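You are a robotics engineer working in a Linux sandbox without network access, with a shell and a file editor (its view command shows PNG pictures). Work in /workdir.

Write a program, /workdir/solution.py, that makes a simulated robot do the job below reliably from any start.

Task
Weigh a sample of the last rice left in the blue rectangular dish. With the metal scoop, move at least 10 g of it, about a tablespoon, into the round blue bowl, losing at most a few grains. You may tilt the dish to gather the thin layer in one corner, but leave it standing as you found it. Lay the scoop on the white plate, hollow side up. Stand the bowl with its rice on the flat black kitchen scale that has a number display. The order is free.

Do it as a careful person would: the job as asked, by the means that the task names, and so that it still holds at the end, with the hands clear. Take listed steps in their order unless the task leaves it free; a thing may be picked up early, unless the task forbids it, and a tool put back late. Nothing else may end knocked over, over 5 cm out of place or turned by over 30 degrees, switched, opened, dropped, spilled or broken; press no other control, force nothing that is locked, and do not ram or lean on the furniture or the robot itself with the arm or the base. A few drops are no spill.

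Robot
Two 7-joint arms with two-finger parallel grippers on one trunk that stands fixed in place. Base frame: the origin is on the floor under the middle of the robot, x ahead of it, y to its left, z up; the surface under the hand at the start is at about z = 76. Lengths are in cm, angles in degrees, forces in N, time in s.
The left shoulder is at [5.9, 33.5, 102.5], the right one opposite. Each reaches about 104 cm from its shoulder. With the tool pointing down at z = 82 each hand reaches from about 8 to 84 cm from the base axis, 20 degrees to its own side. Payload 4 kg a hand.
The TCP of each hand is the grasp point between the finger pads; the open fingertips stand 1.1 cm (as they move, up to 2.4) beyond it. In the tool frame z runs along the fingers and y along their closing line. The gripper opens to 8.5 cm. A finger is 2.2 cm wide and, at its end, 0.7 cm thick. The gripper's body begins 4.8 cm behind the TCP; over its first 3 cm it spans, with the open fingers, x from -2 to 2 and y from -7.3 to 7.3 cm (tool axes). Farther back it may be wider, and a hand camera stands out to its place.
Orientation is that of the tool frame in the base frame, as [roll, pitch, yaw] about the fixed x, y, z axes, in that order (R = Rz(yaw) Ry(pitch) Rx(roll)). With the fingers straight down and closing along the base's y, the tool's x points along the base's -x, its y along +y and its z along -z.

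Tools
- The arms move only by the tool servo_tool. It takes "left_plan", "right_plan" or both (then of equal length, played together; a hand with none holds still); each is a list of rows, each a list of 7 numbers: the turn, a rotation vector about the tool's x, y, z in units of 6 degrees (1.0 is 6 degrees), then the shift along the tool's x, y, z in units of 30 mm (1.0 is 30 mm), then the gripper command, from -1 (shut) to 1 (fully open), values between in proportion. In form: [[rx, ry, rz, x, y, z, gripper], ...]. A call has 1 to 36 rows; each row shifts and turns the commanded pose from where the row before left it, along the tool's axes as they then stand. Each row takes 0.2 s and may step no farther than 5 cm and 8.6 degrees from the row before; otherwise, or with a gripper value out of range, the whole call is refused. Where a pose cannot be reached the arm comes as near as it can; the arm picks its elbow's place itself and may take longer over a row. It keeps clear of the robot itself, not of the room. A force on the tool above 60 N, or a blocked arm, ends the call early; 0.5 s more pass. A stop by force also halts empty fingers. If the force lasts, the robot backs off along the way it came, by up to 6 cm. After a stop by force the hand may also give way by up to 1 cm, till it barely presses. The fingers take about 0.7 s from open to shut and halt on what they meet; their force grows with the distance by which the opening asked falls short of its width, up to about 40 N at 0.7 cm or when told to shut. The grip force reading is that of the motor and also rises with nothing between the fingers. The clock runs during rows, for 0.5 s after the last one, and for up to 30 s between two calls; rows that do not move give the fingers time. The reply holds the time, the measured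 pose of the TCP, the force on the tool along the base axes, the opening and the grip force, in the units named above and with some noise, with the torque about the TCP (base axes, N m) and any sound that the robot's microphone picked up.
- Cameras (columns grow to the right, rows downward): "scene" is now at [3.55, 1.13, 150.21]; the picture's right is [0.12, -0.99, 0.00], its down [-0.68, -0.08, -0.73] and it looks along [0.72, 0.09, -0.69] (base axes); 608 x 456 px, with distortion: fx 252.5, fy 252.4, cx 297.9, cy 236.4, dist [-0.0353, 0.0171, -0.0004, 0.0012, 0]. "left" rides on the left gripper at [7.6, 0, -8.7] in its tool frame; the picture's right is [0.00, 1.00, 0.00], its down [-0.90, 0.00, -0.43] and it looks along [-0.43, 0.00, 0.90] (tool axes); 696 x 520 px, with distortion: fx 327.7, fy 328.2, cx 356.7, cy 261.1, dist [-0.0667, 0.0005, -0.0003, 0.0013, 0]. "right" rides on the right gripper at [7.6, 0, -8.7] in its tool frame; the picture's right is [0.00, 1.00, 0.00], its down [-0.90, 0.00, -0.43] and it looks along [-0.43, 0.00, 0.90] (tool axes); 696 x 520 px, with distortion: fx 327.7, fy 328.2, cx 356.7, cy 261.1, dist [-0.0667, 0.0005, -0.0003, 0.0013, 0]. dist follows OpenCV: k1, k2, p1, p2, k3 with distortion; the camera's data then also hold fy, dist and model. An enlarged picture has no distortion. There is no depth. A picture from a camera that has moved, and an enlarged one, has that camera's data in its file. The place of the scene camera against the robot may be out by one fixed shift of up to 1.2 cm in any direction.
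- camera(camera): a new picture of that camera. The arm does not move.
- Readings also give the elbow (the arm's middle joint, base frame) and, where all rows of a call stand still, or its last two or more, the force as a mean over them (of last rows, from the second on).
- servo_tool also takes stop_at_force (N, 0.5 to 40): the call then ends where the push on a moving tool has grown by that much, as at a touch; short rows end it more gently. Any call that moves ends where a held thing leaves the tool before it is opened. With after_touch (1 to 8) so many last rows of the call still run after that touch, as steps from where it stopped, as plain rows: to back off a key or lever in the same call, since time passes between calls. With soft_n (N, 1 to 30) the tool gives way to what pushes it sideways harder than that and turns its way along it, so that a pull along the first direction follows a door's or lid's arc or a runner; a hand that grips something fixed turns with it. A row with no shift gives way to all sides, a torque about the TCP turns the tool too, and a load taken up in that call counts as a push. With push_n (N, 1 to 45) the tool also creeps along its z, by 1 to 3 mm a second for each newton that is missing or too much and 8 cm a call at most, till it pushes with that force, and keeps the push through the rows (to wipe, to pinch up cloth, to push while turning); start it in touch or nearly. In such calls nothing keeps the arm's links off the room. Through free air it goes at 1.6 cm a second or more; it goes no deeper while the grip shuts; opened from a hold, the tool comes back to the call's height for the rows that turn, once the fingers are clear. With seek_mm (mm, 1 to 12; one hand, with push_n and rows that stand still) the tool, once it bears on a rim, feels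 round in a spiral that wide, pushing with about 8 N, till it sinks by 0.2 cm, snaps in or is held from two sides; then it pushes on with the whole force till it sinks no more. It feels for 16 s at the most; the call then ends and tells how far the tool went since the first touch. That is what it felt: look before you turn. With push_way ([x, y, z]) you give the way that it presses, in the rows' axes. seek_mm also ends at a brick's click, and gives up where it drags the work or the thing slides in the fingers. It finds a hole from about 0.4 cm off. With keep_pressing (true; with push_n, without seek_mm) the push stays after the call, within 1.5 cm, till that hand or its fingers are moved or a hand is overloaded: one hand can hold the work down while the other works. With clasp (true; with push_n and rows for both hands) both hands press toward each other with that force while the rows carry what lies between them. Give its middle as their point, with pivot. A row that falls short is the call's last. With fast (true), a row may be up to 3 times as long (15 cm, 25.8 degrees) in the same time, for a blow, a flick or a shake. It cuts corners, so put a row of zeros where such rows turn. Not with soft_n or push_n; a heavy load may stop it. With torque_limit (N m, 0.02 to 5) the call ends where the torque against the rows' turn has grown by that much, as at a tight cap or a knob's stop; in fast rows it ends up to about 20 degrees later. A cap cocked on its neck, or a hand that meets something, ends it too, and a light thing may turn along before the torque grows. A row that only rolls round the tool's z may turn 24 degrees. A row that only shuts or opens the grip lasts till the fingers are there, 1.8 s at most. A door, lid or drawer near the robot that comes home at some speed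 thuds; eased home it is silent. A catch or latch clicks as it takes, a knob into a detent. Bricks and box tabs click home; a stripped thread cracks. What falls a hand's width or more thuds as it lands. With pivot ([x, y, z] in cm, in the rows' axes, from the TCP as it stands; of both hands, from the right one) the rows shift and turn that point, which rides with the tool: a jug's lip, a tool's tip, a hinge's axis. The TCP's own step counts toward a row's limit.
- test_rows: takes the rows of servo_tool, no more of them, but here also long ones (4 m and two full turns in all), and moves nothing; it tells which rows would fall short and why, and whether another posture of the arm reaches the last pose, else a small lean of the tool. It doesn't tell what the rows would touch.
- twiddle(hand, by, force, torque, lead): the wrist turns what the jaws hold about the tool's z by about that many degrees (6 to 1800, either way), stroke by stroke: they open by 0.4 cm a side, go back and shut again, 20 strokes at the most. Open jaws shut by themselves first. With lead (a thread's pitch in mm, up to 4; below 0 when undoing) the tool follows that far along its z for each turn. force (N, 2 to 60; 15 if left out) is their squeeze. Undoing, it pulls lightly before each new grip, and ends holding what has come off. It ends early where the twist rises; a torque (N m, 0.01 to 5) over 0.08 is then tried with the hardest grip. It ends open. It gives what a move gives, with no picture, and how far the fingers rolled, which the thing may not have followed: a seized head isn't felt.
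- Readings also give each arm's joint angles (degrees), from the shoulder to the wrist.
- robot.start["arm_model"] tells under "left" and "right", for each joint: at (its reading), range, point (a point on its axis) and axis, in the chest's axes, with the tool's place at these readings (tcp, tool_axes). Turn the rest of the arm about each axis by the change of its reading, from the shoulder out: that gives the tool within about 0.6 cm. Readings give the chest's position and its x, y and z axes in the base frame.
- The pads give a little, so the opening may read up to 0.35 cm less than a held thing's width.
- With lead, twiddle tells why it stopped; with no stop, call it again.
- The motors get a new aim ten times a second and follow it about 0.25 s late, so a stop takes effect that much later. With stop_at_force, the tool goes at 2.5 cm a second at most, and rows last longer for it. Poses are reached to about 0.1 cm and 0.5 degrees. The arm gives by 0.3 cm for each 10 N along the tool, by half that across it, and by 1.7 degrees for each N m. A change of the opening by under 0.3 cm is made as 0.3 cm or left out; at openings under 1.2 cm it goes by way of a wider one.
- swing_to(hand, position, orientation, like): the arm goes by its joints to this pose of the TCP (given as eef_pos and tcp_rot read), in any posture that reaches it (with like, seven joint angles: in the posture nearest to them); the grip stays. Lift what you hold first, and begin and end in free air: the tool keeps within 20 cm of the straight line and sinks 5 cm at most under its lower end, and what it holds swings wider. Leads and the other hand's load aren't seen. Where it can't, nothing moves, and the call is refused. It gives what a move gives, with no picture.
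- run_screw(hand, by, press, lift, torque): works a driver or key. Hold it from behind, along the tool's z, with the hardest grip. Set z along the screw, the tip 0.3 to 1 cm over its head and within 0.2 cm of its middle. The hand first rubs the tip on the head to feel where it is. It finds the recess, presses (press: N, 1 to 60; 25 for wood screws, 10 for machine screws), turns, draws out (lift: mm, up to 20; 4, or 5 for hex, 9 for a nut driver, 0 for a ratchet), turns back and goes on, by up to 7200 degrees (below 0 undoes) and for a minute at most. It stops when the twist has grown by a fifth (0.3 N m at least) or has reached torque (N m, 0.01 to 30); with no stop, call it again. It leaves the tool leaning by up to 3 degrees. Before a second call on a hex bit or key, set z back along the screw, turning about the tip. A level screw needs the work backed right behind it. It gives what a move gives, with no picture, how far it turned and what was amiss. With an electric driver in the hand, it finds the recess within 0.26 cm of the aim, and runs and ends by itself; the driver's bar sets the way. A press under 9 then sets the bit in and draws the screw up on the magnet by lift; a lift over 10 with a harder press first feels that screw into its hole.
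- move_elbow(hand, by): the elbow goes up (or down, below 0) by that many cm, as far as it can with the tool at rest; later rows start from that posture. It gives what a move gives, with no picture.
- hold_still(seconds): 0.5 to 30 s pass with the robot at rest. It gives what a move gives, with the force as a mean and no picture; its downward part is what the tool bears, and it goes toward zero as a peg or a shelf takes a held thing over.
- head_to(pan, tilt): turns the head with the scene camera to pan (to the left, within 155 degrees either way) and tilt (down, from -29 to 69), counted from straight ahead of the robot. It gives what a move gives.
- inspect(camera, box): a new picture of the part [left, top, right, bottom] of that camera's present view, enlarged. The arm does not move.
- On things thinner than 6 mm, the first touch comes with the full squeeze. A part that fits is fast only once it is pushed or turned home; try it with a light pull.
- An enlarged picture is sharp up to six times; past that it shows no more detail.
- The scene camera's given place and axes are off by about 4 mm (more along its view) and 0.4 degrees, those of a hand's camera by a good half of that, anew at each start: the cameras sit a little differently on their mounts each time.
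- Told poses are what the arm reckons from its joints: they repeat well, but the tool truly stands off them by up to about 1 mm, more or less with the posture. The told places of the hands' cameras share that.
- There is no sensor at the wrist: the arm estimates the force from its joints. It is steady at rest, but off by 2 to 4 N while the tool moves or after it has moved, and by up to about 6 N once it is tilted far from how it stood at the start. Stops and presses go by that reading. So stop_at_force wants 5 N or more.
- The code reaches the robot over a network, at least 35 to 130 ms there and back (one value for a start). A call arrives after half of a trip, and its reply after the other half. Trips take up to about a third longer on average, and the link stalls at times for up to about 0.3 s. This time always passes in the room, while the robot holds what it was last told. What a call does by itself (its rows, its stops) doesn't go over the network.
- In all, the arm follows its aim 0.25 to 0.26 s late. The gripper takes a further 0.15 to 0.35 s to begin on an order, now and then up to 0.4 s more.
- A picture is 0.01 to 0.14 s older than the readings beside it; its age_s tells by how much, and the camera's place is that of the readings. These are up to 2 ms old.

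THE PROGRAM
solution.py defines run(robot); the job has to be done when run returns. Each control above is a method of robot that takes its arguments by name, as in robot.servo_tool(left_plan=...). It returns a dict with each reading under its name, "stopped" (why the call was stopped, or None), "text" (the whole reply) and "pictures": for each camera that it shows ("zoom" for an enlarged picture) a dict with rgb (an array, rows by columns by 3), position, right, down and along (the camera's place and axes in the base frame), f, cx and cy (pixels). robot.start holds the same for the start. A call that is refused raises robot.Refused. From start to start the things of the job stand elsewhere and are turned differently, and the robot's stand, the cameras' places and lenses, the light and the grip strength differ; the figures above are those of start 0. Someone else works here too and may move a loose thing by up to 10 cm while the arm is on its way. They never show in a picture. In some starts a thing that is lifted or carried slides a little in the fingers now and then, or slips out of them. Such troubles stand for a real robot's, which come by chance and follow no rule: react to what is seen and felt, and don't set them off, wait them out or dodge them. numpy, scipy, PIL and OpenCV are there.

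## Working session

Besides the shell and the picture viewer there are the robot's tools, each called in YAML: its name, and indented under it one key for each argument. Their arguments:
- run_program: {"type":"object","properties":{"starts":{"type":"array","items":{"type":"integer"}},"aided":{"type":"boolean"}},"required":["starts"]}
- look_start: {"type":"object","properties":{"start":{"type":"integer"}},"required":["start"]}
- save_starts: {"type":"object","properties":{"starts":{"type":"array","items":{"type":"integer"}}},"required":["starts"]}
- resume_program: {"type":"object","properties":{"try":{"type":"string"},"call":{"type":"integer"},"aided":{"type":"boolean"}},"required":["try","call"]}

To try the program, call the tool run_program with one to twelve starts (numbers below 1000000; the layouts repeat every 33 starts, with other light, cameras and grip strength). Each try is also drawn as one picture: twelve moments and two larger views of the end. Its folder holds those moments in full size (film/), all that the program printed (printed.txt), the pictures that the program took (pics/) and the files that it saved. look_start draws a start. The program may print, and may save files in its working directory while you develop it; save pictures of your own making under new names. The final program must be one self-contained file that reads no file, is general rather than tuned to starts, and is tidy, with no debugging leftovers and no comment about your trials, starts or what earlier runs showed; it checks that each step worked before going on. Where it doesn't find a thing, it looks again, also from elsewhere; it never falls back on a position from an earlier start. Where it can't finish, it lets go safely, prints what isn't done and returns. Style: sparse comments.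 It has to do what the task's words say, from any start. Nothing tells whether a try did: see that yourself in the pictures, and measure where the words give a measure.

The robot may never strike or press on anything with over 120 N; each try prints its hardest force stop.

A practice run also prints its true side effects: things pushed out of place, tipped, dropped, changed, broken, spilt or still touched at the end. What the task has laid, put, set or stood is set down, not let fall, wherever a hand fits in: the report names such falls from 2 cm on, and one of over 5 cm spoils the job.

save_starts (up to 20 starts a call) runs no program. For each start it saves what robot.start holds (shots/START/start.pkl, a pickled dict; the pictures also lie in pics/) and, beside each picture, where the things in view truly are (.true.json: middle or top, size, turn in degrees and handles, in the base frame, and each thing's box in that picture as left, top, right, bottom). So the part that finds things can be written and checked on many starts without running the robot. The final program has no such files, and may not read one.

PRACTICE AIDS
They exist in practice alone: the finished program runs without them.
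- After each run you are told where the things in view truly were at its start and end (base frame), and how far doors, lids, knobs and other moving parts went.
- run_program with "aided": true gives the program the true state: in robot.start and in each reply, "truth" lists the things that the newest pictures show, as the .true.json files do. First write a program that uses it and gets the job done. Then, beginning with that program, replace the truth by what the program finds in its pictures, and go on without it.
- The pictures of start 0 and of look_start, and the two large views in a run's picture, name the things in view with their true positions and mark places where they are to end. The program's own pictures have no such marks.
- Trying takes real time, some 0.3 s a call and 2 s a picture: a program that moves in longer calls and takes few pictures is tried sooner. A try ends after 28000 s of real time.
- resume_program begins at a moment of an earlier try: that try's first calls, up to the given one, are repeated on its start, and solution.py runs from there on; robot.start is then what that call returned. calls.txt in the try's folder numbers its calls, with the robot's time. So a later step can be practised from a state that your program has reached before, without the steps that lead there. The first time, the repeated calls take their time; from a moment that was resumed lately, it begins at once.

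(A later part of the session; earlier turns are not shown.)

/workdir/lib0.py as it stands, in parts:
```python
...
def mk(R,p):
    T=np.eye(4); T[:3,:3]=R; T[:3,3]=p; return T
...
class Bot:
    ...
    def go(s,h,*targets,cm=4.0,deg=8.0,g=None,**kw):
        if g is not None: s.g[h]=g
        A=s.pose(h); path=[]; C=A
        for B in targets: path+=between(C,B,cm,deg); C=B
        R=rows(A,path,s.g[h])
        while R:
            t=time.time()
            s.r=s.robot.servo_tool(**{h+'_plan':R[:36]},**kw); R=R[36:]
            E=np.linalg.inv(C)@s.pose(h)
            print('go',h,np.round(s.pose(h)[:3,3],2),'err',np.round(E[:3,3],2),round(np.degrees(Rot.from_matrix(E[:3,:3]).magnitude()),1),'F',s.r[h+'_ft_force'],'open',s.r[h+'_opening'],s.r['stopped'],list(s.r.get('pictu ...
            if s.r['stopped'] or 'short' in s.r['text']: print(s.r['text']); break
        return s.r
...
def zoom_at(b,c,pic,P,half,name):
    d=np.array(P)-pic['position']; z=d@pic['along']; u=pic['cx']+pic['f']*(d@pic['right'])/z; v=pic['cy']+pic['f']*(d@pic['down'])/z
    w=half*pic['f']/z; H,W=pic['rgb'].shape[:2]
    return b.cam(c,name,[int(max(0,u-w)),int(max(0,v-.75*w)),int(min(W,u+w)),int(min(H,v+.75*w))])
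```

View /workdir/v/a.png

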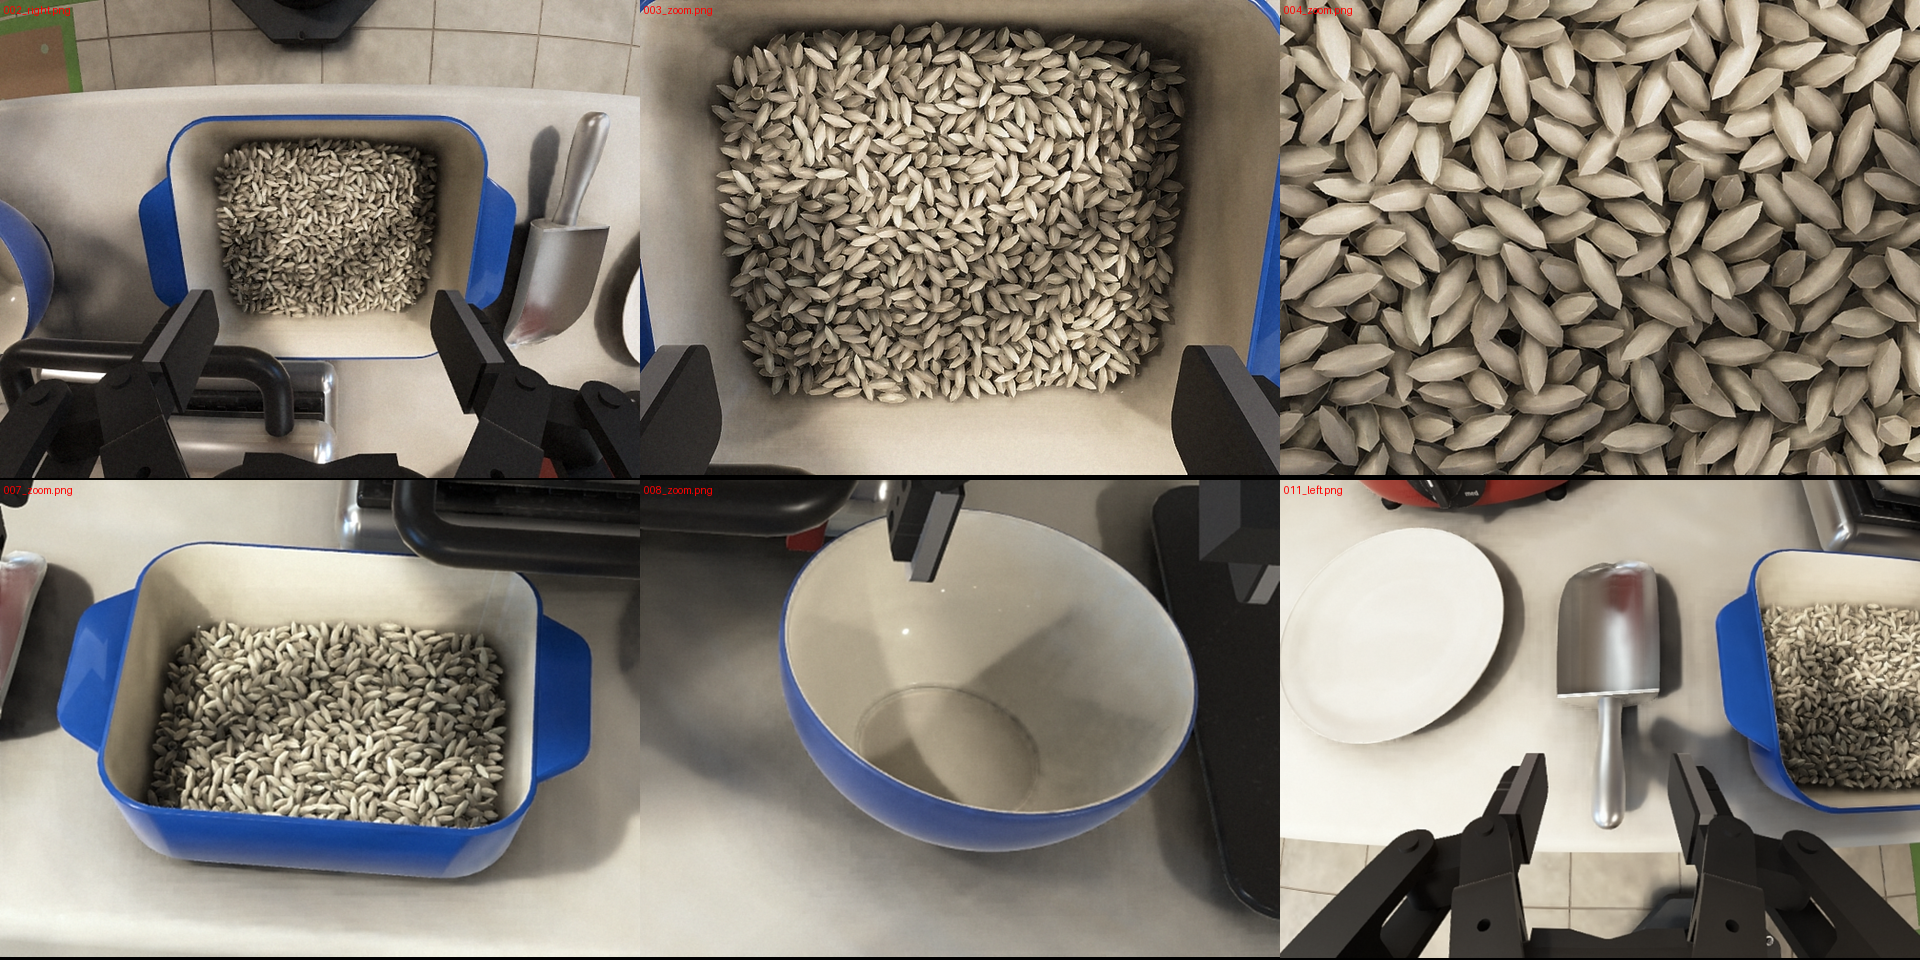

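View /workdir/v/b.png

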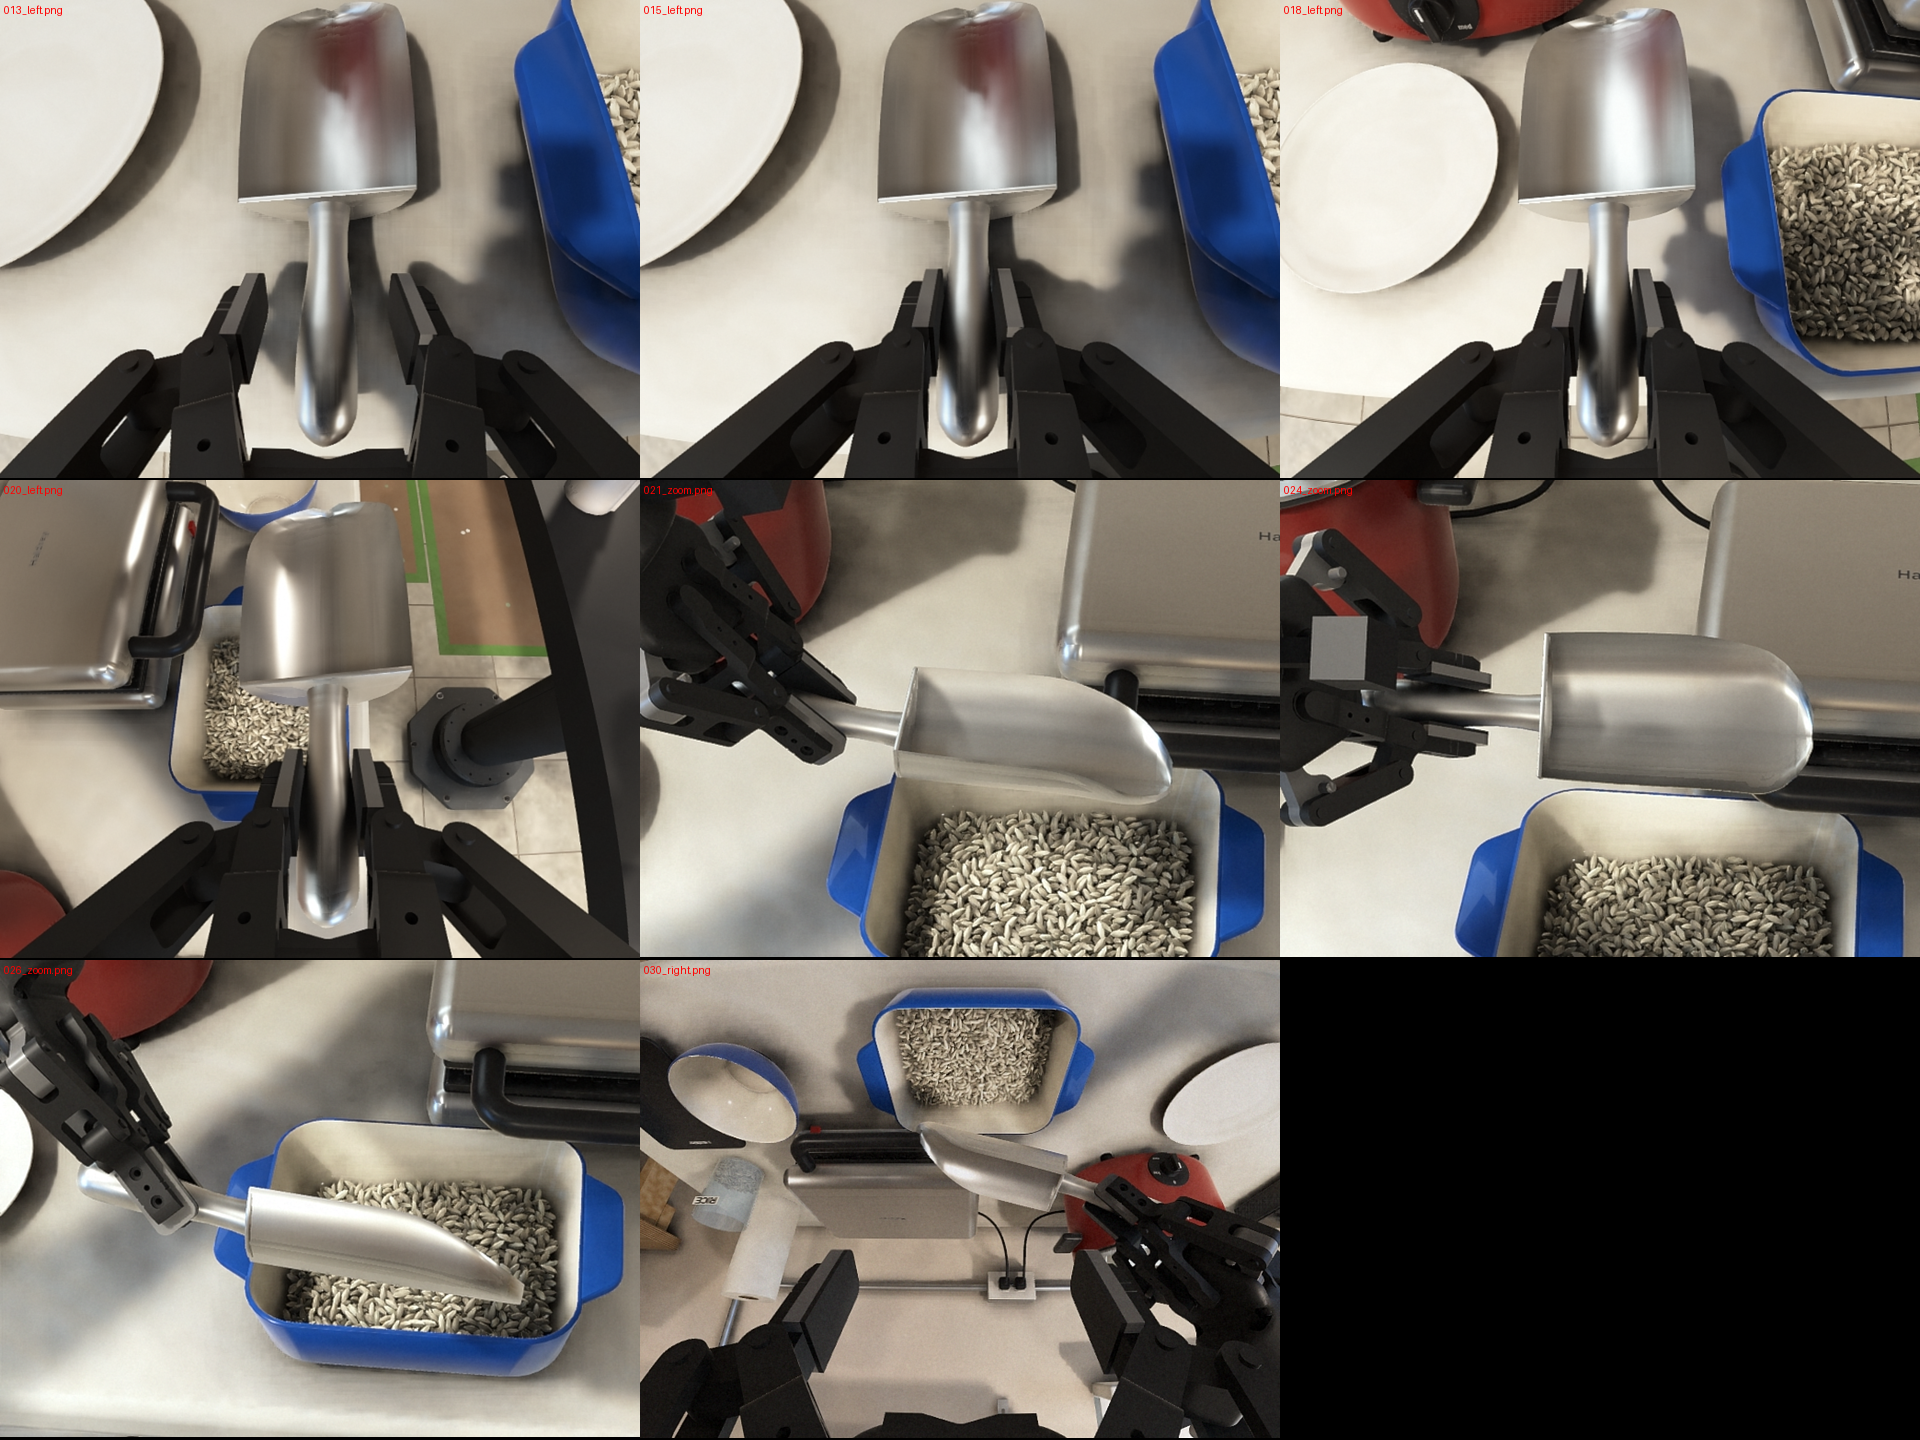

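```bash
cd /workdir; cat > geo.py <<'EOF'
import numpy as np, pickle, cv2, json
from lib0 import *
def load(p):
    r=pickle.load(open(p,'rb')); return list(r['pictures'].values())[0]
def proj(pic,P):
    d=np.asarray(P,float)-pic['position']; z=d@pic['along']; x=d@pic['right']/z; y=d@pic['down']/z
    if 'dist' in pic:
        k1,k2,p1,p2,k3=pic['dist']; r2=x*x+y*y; s=1+k1*r2+k2*r2*r2+k3*r2**3
        x,y=x*s+2*p1*x*y+p2*(r2+2*x*x),y*s+p1*(r2+2*y*y)+2*p2*x*y
    return np.stack([pic['cx']+pic['f']*x,pic['cy']+pic.get('fy',pic['f'])*y],-1)
def ray(pic,uv):
    uv=np.asarray(uv,float).reshape(-1,2); K=np.array([[pic['f'],0,pic['cx']],[0,pic.get('fy',pic['f']),pic['cy']],[0,0,1]])
    n=cv2.undistortPoints(uv[:,None],K,np.array(pic.get('dist',np.zeros(5)),float))[:,0]
    return n[:,:1]*pic['right']+n[:,1:]*pic['down']+pic['along']
def hit(pic,uv,z):
    d=ray(pic,uv); return pic['position']+d*((z-pic['position'][2])/d[:,2:])
def draw(pic,curves,scale=1,col=(255,0,0),box=None):
    im=cv2.resize(pic['rgb'],None,fx=scale,fy=scale,interpolation=cv2.INTER_CUBIC)
    for c in curves:
        uv=(proj(pic,c)+.5)*scale-.5
        cv2.polylines(im,[np.round(uv*16).astype(np.int32)],False,col,1,cv2.LINE_AA,4)
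    if box: im=im[int(box[1]*scale):int(box[3]*scale),int(box[0]*scale):int(box[2]*scale)]
    return im
def save(p,im): cv2.imwrite(p,im[...,::-1])
def tile(ims,cols):
    h=max(i.shape[0] for i in ims); w=max(i.shape[1] for i in ims)
    M=np.zeros((h*((len(ims)+cols-1)//cols),w*cols,3),np.uint8)
    for k,i in enumerate(ims): M[h*(k//cols):h*(k//cols)+i.shape[0],w*(k%cols):w*(k%cols)+i.shape[1]]=i if i.ndim==3 else i[...,None]
    return M
def tf(T,P): return np.asarray(P,float)@T[:3,:3].T+T[:3,3]
def gridcrop(pic,box,s,step=20):
    im=cv2.resize(pic['rgb'][box[1]:box[3],box[0]:box[2]],None,fx=s,fy=s,interpolation=cv2.INTER_CUBIC)
    for u in range(-(-box[0]//step)*step,box[2],step):
        for v in range(-(-box[1]//step)*step,box[3],step):
            p=(int((u-box[0]+.5)*s),int((v-box[1]+.5)*s)); cv2.circle(im,p,1,(255,0,0),-1)
            if v-box[1]<step: cv2.putText(im,str(u),p,0,0.35,(255,0,0))
            elif u-box[0]<step: cv2.putText(im,str(v),p,0,0.35,(255,0,0))
    return im
EOF
python3 - <<'EOF'
from geo import *
R='runs/004_start6/'
save('v/a.png',tile([gridcrop(load(R+'s_scoop_c.pkl'),[60,180,620,420],2),gridcrop(load(R+'s_scoop_b.pkl'),[60,120,620,380],2)],1))
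for n in 'abc':
    p=load(R+f's_scoop_{n}.pkl'); print({k:v for k,v in p.items() if k!='rgb'})
    print([t for t in pickle.load(open(R+f's_scoop_{n}.pkl','rb'))['truth'] if 'scoop' in t['name']])
EOF
grep -E "left_eef|left_tcp" runs/004_start6/printed.txt
```

```text
{'position': array([  2.52,   0.68, 148.65]), 'right': array([ 0.0831, -0.9965,  0.    ]), 'down': array([-0.8019, -0.0669, -0.5937]), 'along': array([ 0.5917,  0.0494, -0.8047]), 'f': 1380.8, 'cx': 410.8, 'cy': 461.4, 'age_s': 0.036}
[{'name': 'flour scoop', 'centre': [52.3, 11.0, 98.5], 'size': [21.9, 7.5, 4.1], 'yaw': 91.0, 'tilt': 4, 'foot_top_z': [95.7, 101.4], 'handles': [[52.1, 17.5, 99.4]]}]
{'position': array([  2.5 ,   0.66, 148.65]), 'right': array([ 8.320e-02, -9.965e-01, -1.000e-04]), 'down': array([-0.8018, -0.0668, -0.5938]), 'along': array([ 0.5917,  0.0495, -0.8046]), 'f': 1416.6, 'cx': 405.3, 'cy': 508.5, 'age_s': 0.026}
[{'name': 'flour scoop', 'centre': [56.1, 11.0, 99.1], 'size': [21.9, 7.5, 4.1], 'yaw': 93.0, 'tilt': 41, 'foot_top_z': [94.8, 103.5], 'handles': [[55.3, 17.5, 99.5]]}]
{'position': array([  2.52,   0.68, 148.65]), 'right': array([ 0.0831, -0.9965,  0.    ]), 'down': array([-0.8019, -0.0669, -0.5937]), 'along': array([ 0.5917,  0.0494, -0.8047]), 'f': 1292.9, 'cx': 421.5, 'cy': 346.6, 'age_s': 0.026}
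[{'name': 'flour scoop', 'centre': [44.1, 11.1, 98.5], 'size': [21.9, 7.5, 4.1], 'yaw': 87.0, 'tilt': 41, 'foot_top_z': [93.5, 103.5], 'handles': [[44.6, 17.6, 99.5]]}]
left_eef_pos: [50.77, 26.93, 87.54]
left_tcp_rot: [-179.8, -40.0, 0.0]
left_eef_pos: [52.98, 26.88, 79.05]
left_tcp_rot: [179.7, -39.9, -0.1]
left_eef_pos: [52.97, 26.86, 87.03]
left_tcp_rot: [-179.6, -40.1, -0.1]
left_eef_pos: [52.07, 17.94, 99.98]
left_tcp_rot: [-179.8, -40.0, -90.1]
left_eef_pos: [54.95, 18.06, 99.98]
left_tcp_rot: [-132.3, -29.9, -118.5]
left_eef_pos: [45.01, 18.04, 100.04]
left_tcp_rot: [130.7, -28.3, -61.1]
left_eef_pos: [55.92, 18.08, 100.05]
left_tcp_rot: [179.5, -40.1, -89.3]
```

View /workdir/v/a.png

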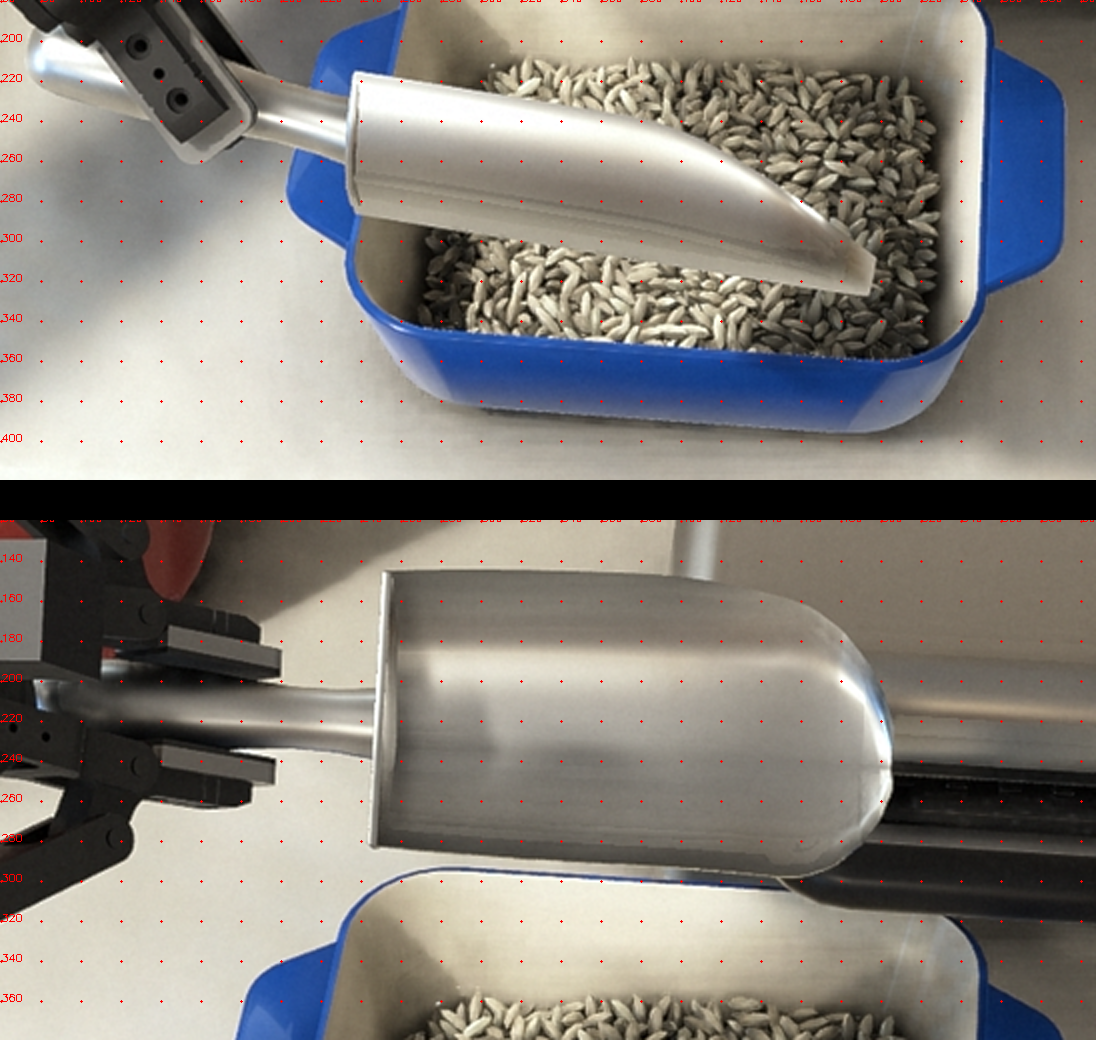

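```bash
cd /workdir; cat > scoopm.py <<'EOF'
from geo import *
def rim(p,n=41):
    R,H,L,x1,pw=p['R'],p['H'],p['L'],p['x1'],p['pw']
    a=np.linspace(-1,1,n); amax=np.arccos(1-H/R); ang=a*amax
    z=R*(1-np.cos(ang)); y=R*np.sin(ang)
    x=L-(L-x1)*(1-(1-np.clip(z/H,0,1))**pw) if 0 else np.interp(z/H,p['zs'],p['xs'])
    return np.c_[x,y,z]
EOF
python3 - <<'EOF'
from geo import *
V=[('runs/003_start6/sc_topz.pkl',[240,0,460,480],2),('runs/004_start6/di_top.pkl',[530,100,696,400],3),('runs/004_start6/pre.pkl',[270,70,440,390],3),('runs/003_start6/sc_side.pkl',[220,190,410,350],3)]
save('v/a.png',tile([gridcrop(load(f),b,s) for f,b,s in V],4))
EOF
```

```text
(no output)
```

View /workdir/v/a.png

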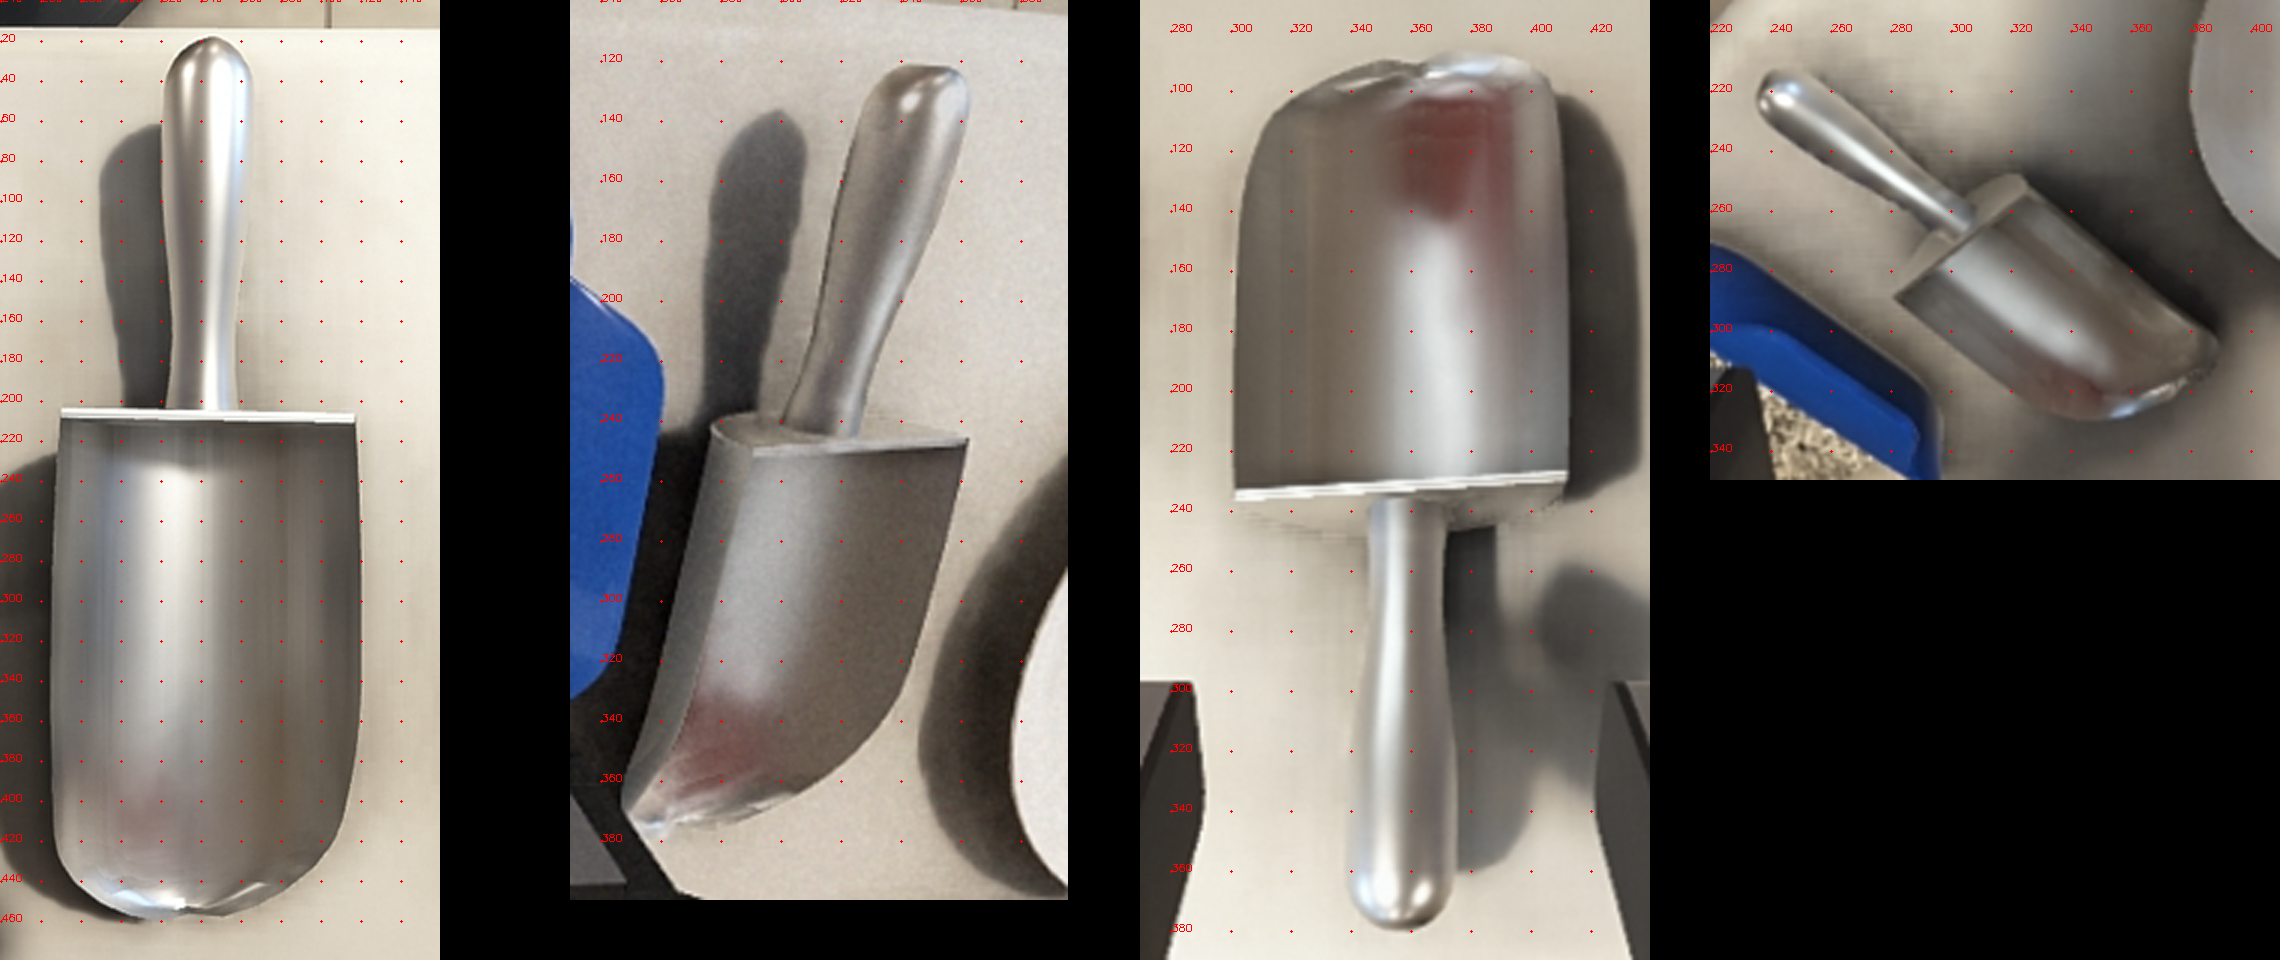

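```bash
cd /workdir; python3 - <<'EOF'
from geo import *
np.set_printoptions(precision=2,suppress=True)
A,B,C,D=[load(f) for f in ['runs/003_start6/sc_topz.pkl','runs/004_start6/di_top.pkl','runs/004_start6/pre.pkl','runs/003_start6/sc_side.pkl']]
def tri(obs):
    M=np.zeros((3,3));v=np.zeros(3)
    for p,uv in obs:
        d=ray(p,np.array(uv)-.5)[0];d/=np.linalg.norm(d);Q=np.eye(3)-np.outer(d,d);M+=Q;v+=Q@p['position']
    X=np.linalg.solve(M,v); return X,[proj(p,X)-uv+.5 for p,uv in obs]
print(tri([(A,(270.5,206)),(B,(591,250.7)),(C,(412.3,228.7)),(D,(282,289))]))
print(tri([(A,(418,209)),(B,(663,246.7)),(C,(301.7,235)),(D,(326,254.7))]))
print(tri([(A,(337,458)),(B,(558,377.7)),(C,(361.7,91)),(D,(380,318))]))
print(tri([(A,(345,40)),(B,(648,136)),(C,(356.5,363)),(D,(244,222))]))
print(tri([(A,(341,180)),(B,(616,228)),(C,(358.5,258)),(D,(298,258))]))
EOF
```

```text
(array([57.81, 23.67, 79.97]), [array([2.  , 1.11]), array([-1.62, -0.71]), array([-1.07,  3.35]), array([0.35, 2.21])])
(array([57.82, 30.69, 78.74]), [array([1.05, 0.82]), array([-1.28, -0.57]), array([-0.7 ,  3.15]), array([0.77, 2.03])])
(array([71.55, 26.57, 76.07]), [array([-2.09,  4.76]), array([ 2.04, -1.27]), array([1.24, 4.28]), array([1.03, 1.22])])
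(array([49.75, 27.12, 78.95]), [array([1.96, 1.5 ]), array([-2.27, -1.08]), array([-1.35,  4.48]), array([1.38, 2.65])])
(array([56.51, 26.98, 77.92]), [array([2.65, 4.7 ]), array([-0.99, -1.11]), array([-0.92,  2.77]), array([-0.99,  1.52])])
```

```bash
cd /workdir; cat >> geo.py <<'EOF'
def ortho(pic,z,x0,x1,y0,y1,s,grid=0):
    X,Y=np.meshgrid(np.arange(x1,x0,-1/s),np.arange(y1,y0,-1/s),indexing='ij')
    uv=proj(pic,np.stack([X,Y,np.full_like(X,z)],-1)).astype(np.float32)
    im=cv2.remap(pic['rgb'],uv[...,0],uv[...,1],cv2.INTER_CUBIC)
    if grid:
        for x in np.arange(np.ceil(x0),x1,grid):
            for y in np.arange(np.ceil(y0),y1,grid):
                p=(int((y1-y)*s),int((x1-x)*s)); cv2.circle(im,p,1,(255,0,0),-1)
                if y==np.ceil(y0): cv2.putText(im,'%d'%x,(p[0]-18,p[1]),0,0.35,(255,0,0))
                if x==np.ceil(x0): cv2.putText(im,'%d'%y,p,0,0.35,(255,0,0))
    return im
EOF
python3 - <<'EOF'
from geo import *
p=load('runs/004_start6/di_top.pkl'); print(p['position'])
q=load('runs/003_start6/sc_top.pkl'); b=load('runs/003_start6/bo_top.pkl'); print(b['position'])
save('v/a.png',tile([ortho(p,82,48,70,-8,22,30,1),ortho(p,77.6,48,70,-8,22,30,1),ortho(q,77.6,48,70,-8,22,30,1),ortho(b,82.8,50,72,-38,-8,30,1)],2))
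EOF
```

```text
[ 51.77   6.97 101.97]
[ 57.61 -25.36 108.92]
```

View /workdir/v/a.png

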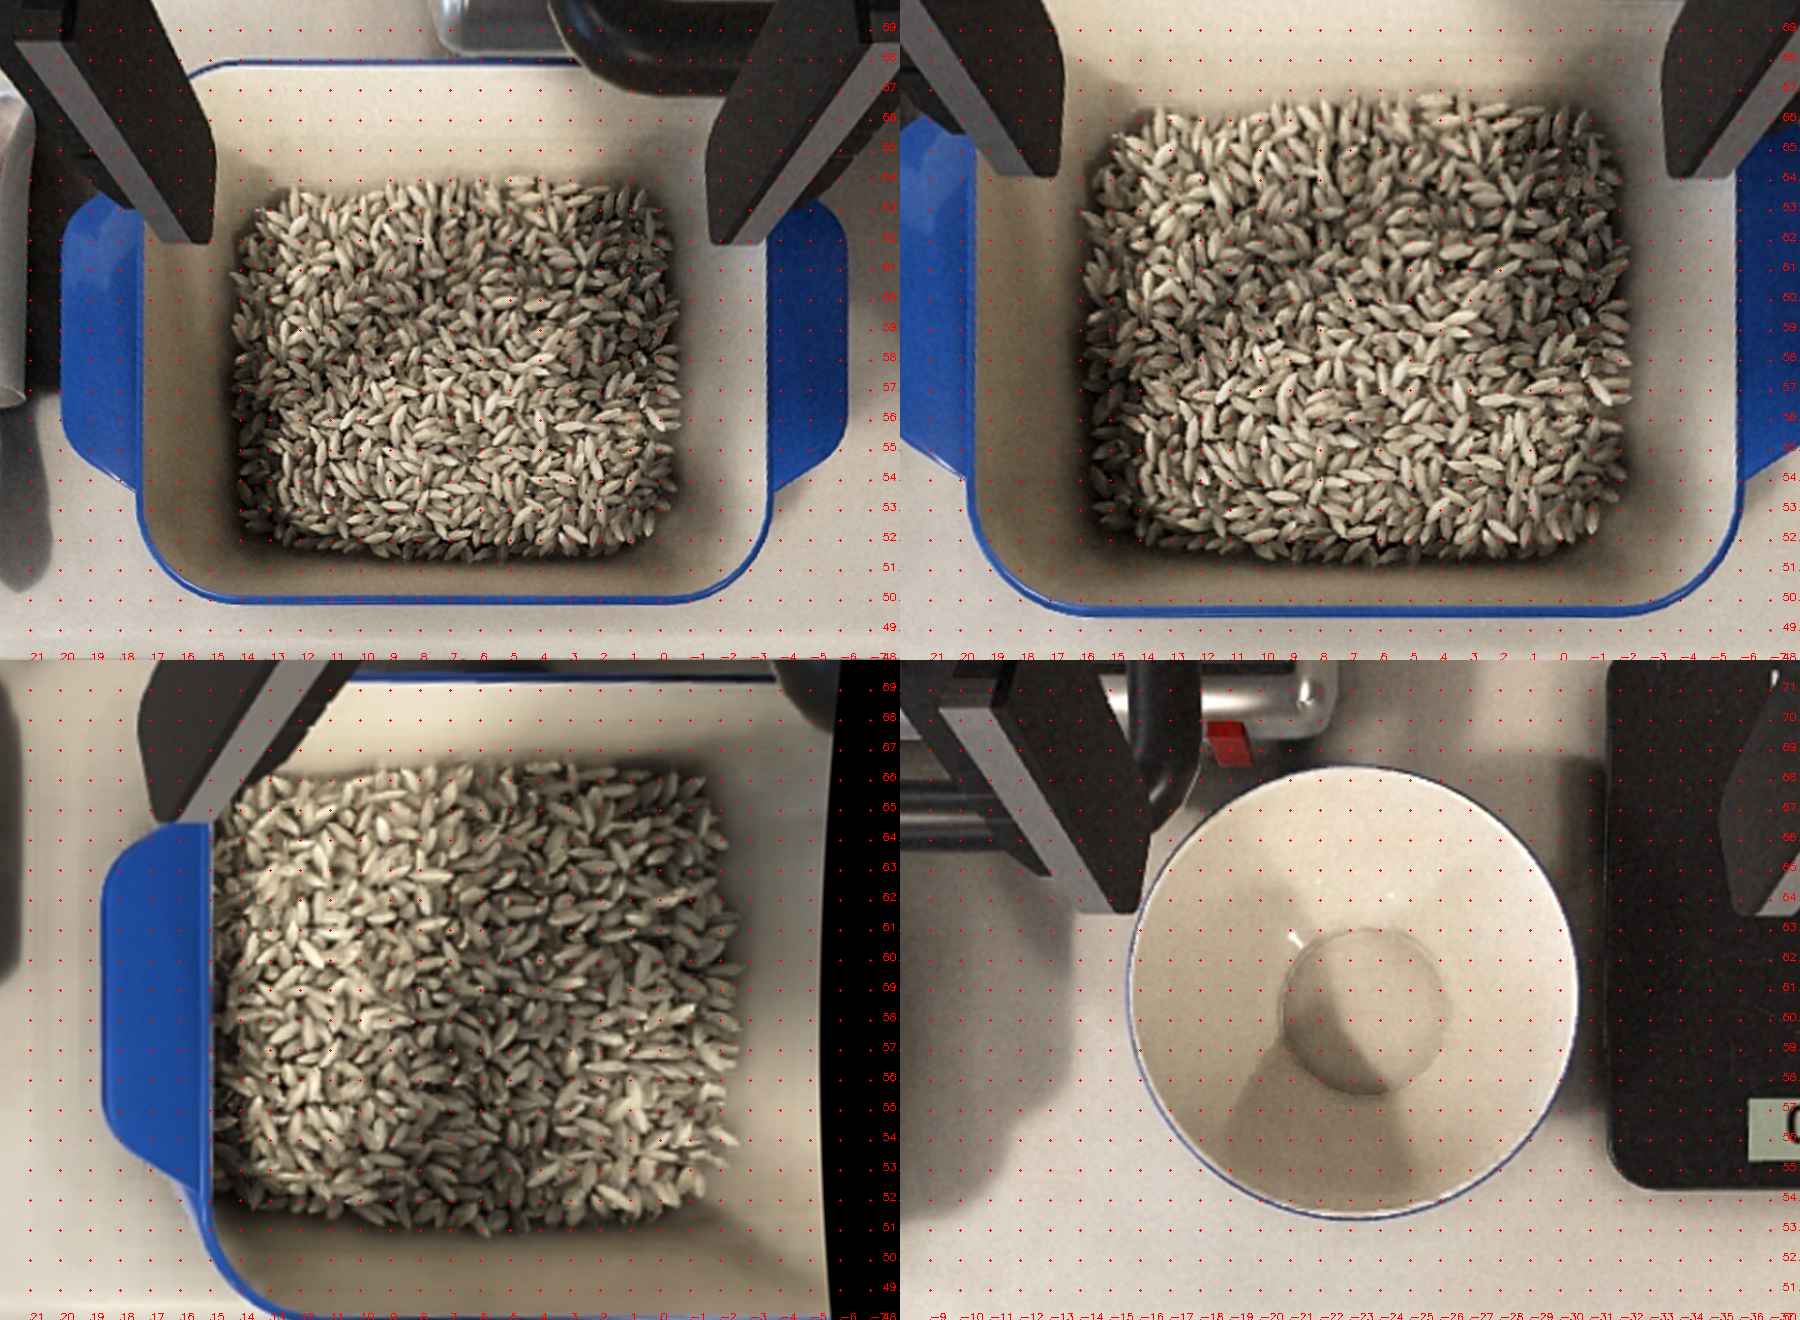

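```bash
cd /workdir; cat > fitscoop.py <<'EOF'
from geo import *
from scipy.optimize import least_squares
from scipy.ndimage import map_coordinates
np.set_printoptions(precision=2,suppress=True,linewidth=150)
FR=np.array([0,.15,.3,.45,.6,.72,.83,.92,.97,1.0])
HX=np.array([0,-1,-2.5,-4,-5.5,-7,-8,-8.7])
def model(s,eye):
    R,amax=s[0],s[1]; xs=s[2:12]; z0,sl,HL=s[12:15]; hr=s[15:23]
    f=np.interp(np.linspace(0,9,37),np.arange(10),FR); x=np.interp(f,FR,xs); a=f*amax
    x=np.r_[x,np.linspace(xs[-1],0,6)[1:]]; a=np.r_[a,[amax]*5]
    side=np.c_[x,R*np.sin(a),R*(1-np.cos(a))]
    rim=np.r_[(side*[1,-1,1])[::-1],side[1:]]
    top=np.linspace(rim[0],rim[-1],12)+[0.1,0,0]
    hx=np.linspace(-0.8,-8.0,15); r=np.interp(-hx,-HX,hr); C=np.c_[hx,0*hx,z0-sl*hx]; ax=np.array([1,0,-sl]);ax/=np.linalg.norm(ax)
    n=np.cross(ax,C-eye); n/=np.linalg.norm(n,axis=1)[:,None]
    E=np.array([-HL+hr[-1],0,z0+sl*(HL-hr[-1])]); v=E-eye; v/=np.linalg.norm(v); u=np.cross(v,n[-1]); u*=-np.sign(u@ax)
    t=np.radians(np.linspace(-60,60,7))[:,None]
    return [rim,top,C+n*r[:,None],C-n*r[:,None],E+hr[-1]*(np.cos(t)*u+np.sin(t)*n[-1])]
def T6(p): return mk(Rot.from_euler('xyz',p[3:6],degrees=True).as_matrix(),p[:3])
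def pts(pic,T,s):
    eye=tf(np.linalg.inv(T),pic['position']); U=[];N=[]
    for c in model(s,eye):
        uv=proj(pic,tf(T,c)); t=np.gradient(uv,axis=0); t/=np.linalg.norm(t,axis=1)[:,None]+1e-9
        U.append(uv);N.append(np.c_[-t[:,1],t[:,0]])
    return np.vstack(U),np.vstack(N)
def search(im,U,N,w):
    o=np.arange(-w-1,w+1.01,.5); P=U[:,None]+N[:,None]*o[None,:,None]
    v=cv2.remap(im,P[...,0].astype('f'),P[...,1].astype('f'),cv2.INTER_LINEAR)
    g=np.linalg.norm(v[:,4:]-v[:,:-4],axis=-1)*np.exp(-.5*(o[2:-2]/w)**2); k=g.argmax(1)
    return U+N*o[2:-2][k][:,None],np.clip(g.max(1)/25,0,1)
if __name__=='__main__':
    files=['runs/003_start6/sc_topz.pkl','runs/004_start6/di_top.pkl','runs/004_start6/pre.pkl','runs/003_start6/sc_side.pkl','runs/004_start6/at.pkl','runs/003_start6/sc_back.pkl']
    pics=[load(f) for f in files]; ims=[cv2.GaussianBlur(p['rgb'].astype('f'),(0,0),.7) for p in pics]
    s0=np.r_[3.58,1.5,13.7,13.65,13.3,12.6,11.5,10.3,8.8,6.8,5,3,1.75,.153,9.2,.85,.78,.8,1.0,1.1,1.12,1.08,.95]
    p0=np.r_[57.8,26.65,76.03,-10,0,0]
    x0=np.r_[s0,p0,np.zeros(12)]; sig=np.r_[.2,.1,[1]*10,.3,.05,.5,[.2]*8,.5,.5,.02,3,.5,2,[.2,.2,.2,.2,.2,.2]*2]
    def cam(i,x):
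        p=dict(pics[i]); c=x[29+6*(i==1):][:6]; B=np.c_[p['right'],p['down'],p['along']]
        p['position']=p['position']+B@c[:3]; B=B@Rot.from_rotvec(np.radians(c[3:])).as_matrix(); p['right'],p['down'],p['along']=B.T; return p
    x=x0.copy()
    for w in [6,5,4,3,3,2,2]:
        obs=[]
        for i in range(len(pics)):
            U,N=pts(cam(i,x),T6(x[23:29]),x[:23]); Q,W=search(ims[i],U,N,w); obs.append((Q,N,W))
        def res(x):
            return np.concatenate([((pts(cam(i,x),T6(x[23:29]),x[:23])[0]-Q)*N).sum(1)*W for i,(Q,N,W) in enumerate(obs)]+[(x-x0)/sig])
        r=least_squares(res,x,loss='soft_l1',f_scale=.7); x=r.x; print(w,r.cost)
    print(x[:2],x[2:12],x[12:15],x[15:23],x[23:29],x[29:],sep='\n'); np.save('scoop_s.npy',x[:23])
    out=[]
    for i in range(len(pics)):
        p=cam(i,x);T=T6(x[23:29]); C=[tf(T,c) for c in model(x[:23],tf(np.linalg.inv(T),p['position']))]; uv=proj(p,np.vstack(C)); b=[*np.maximum(uv.min(0)-15,0),*(uv.max(0)+15)]
        out.append(draw(p,C,min(900/(b[3]-b[1]),450/(b[2]-b[0]))//1 or 1,box=b))
    save('v/a.png',tile(out,6))
EOF
python3 fitscoop.py
```

```text
6 507.5731761585272
5 414.1388765331985
4 361.8753534002351
3 263.5027448600102
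3 262.2146825272774
2 168.18684834730507
2 165.69199404916432
[3.79 1.41]
[13.18 13.49 13.18 12.72 12.09 11.48 10.59  9.35 12.04  5.89]
[1.88 0.1  8.85]
[0.88 0.8  0.8  0.95 1.1  1.12 1.04 1.04]
[57.87 26.54 76.03 -9.76  0.24 -0.04]
[ 0.03 -0.15  0.42 -0.54 -0.03 -0.11 -0.01  0.14  0.22 -0.13 -0.17 -0.27]
```

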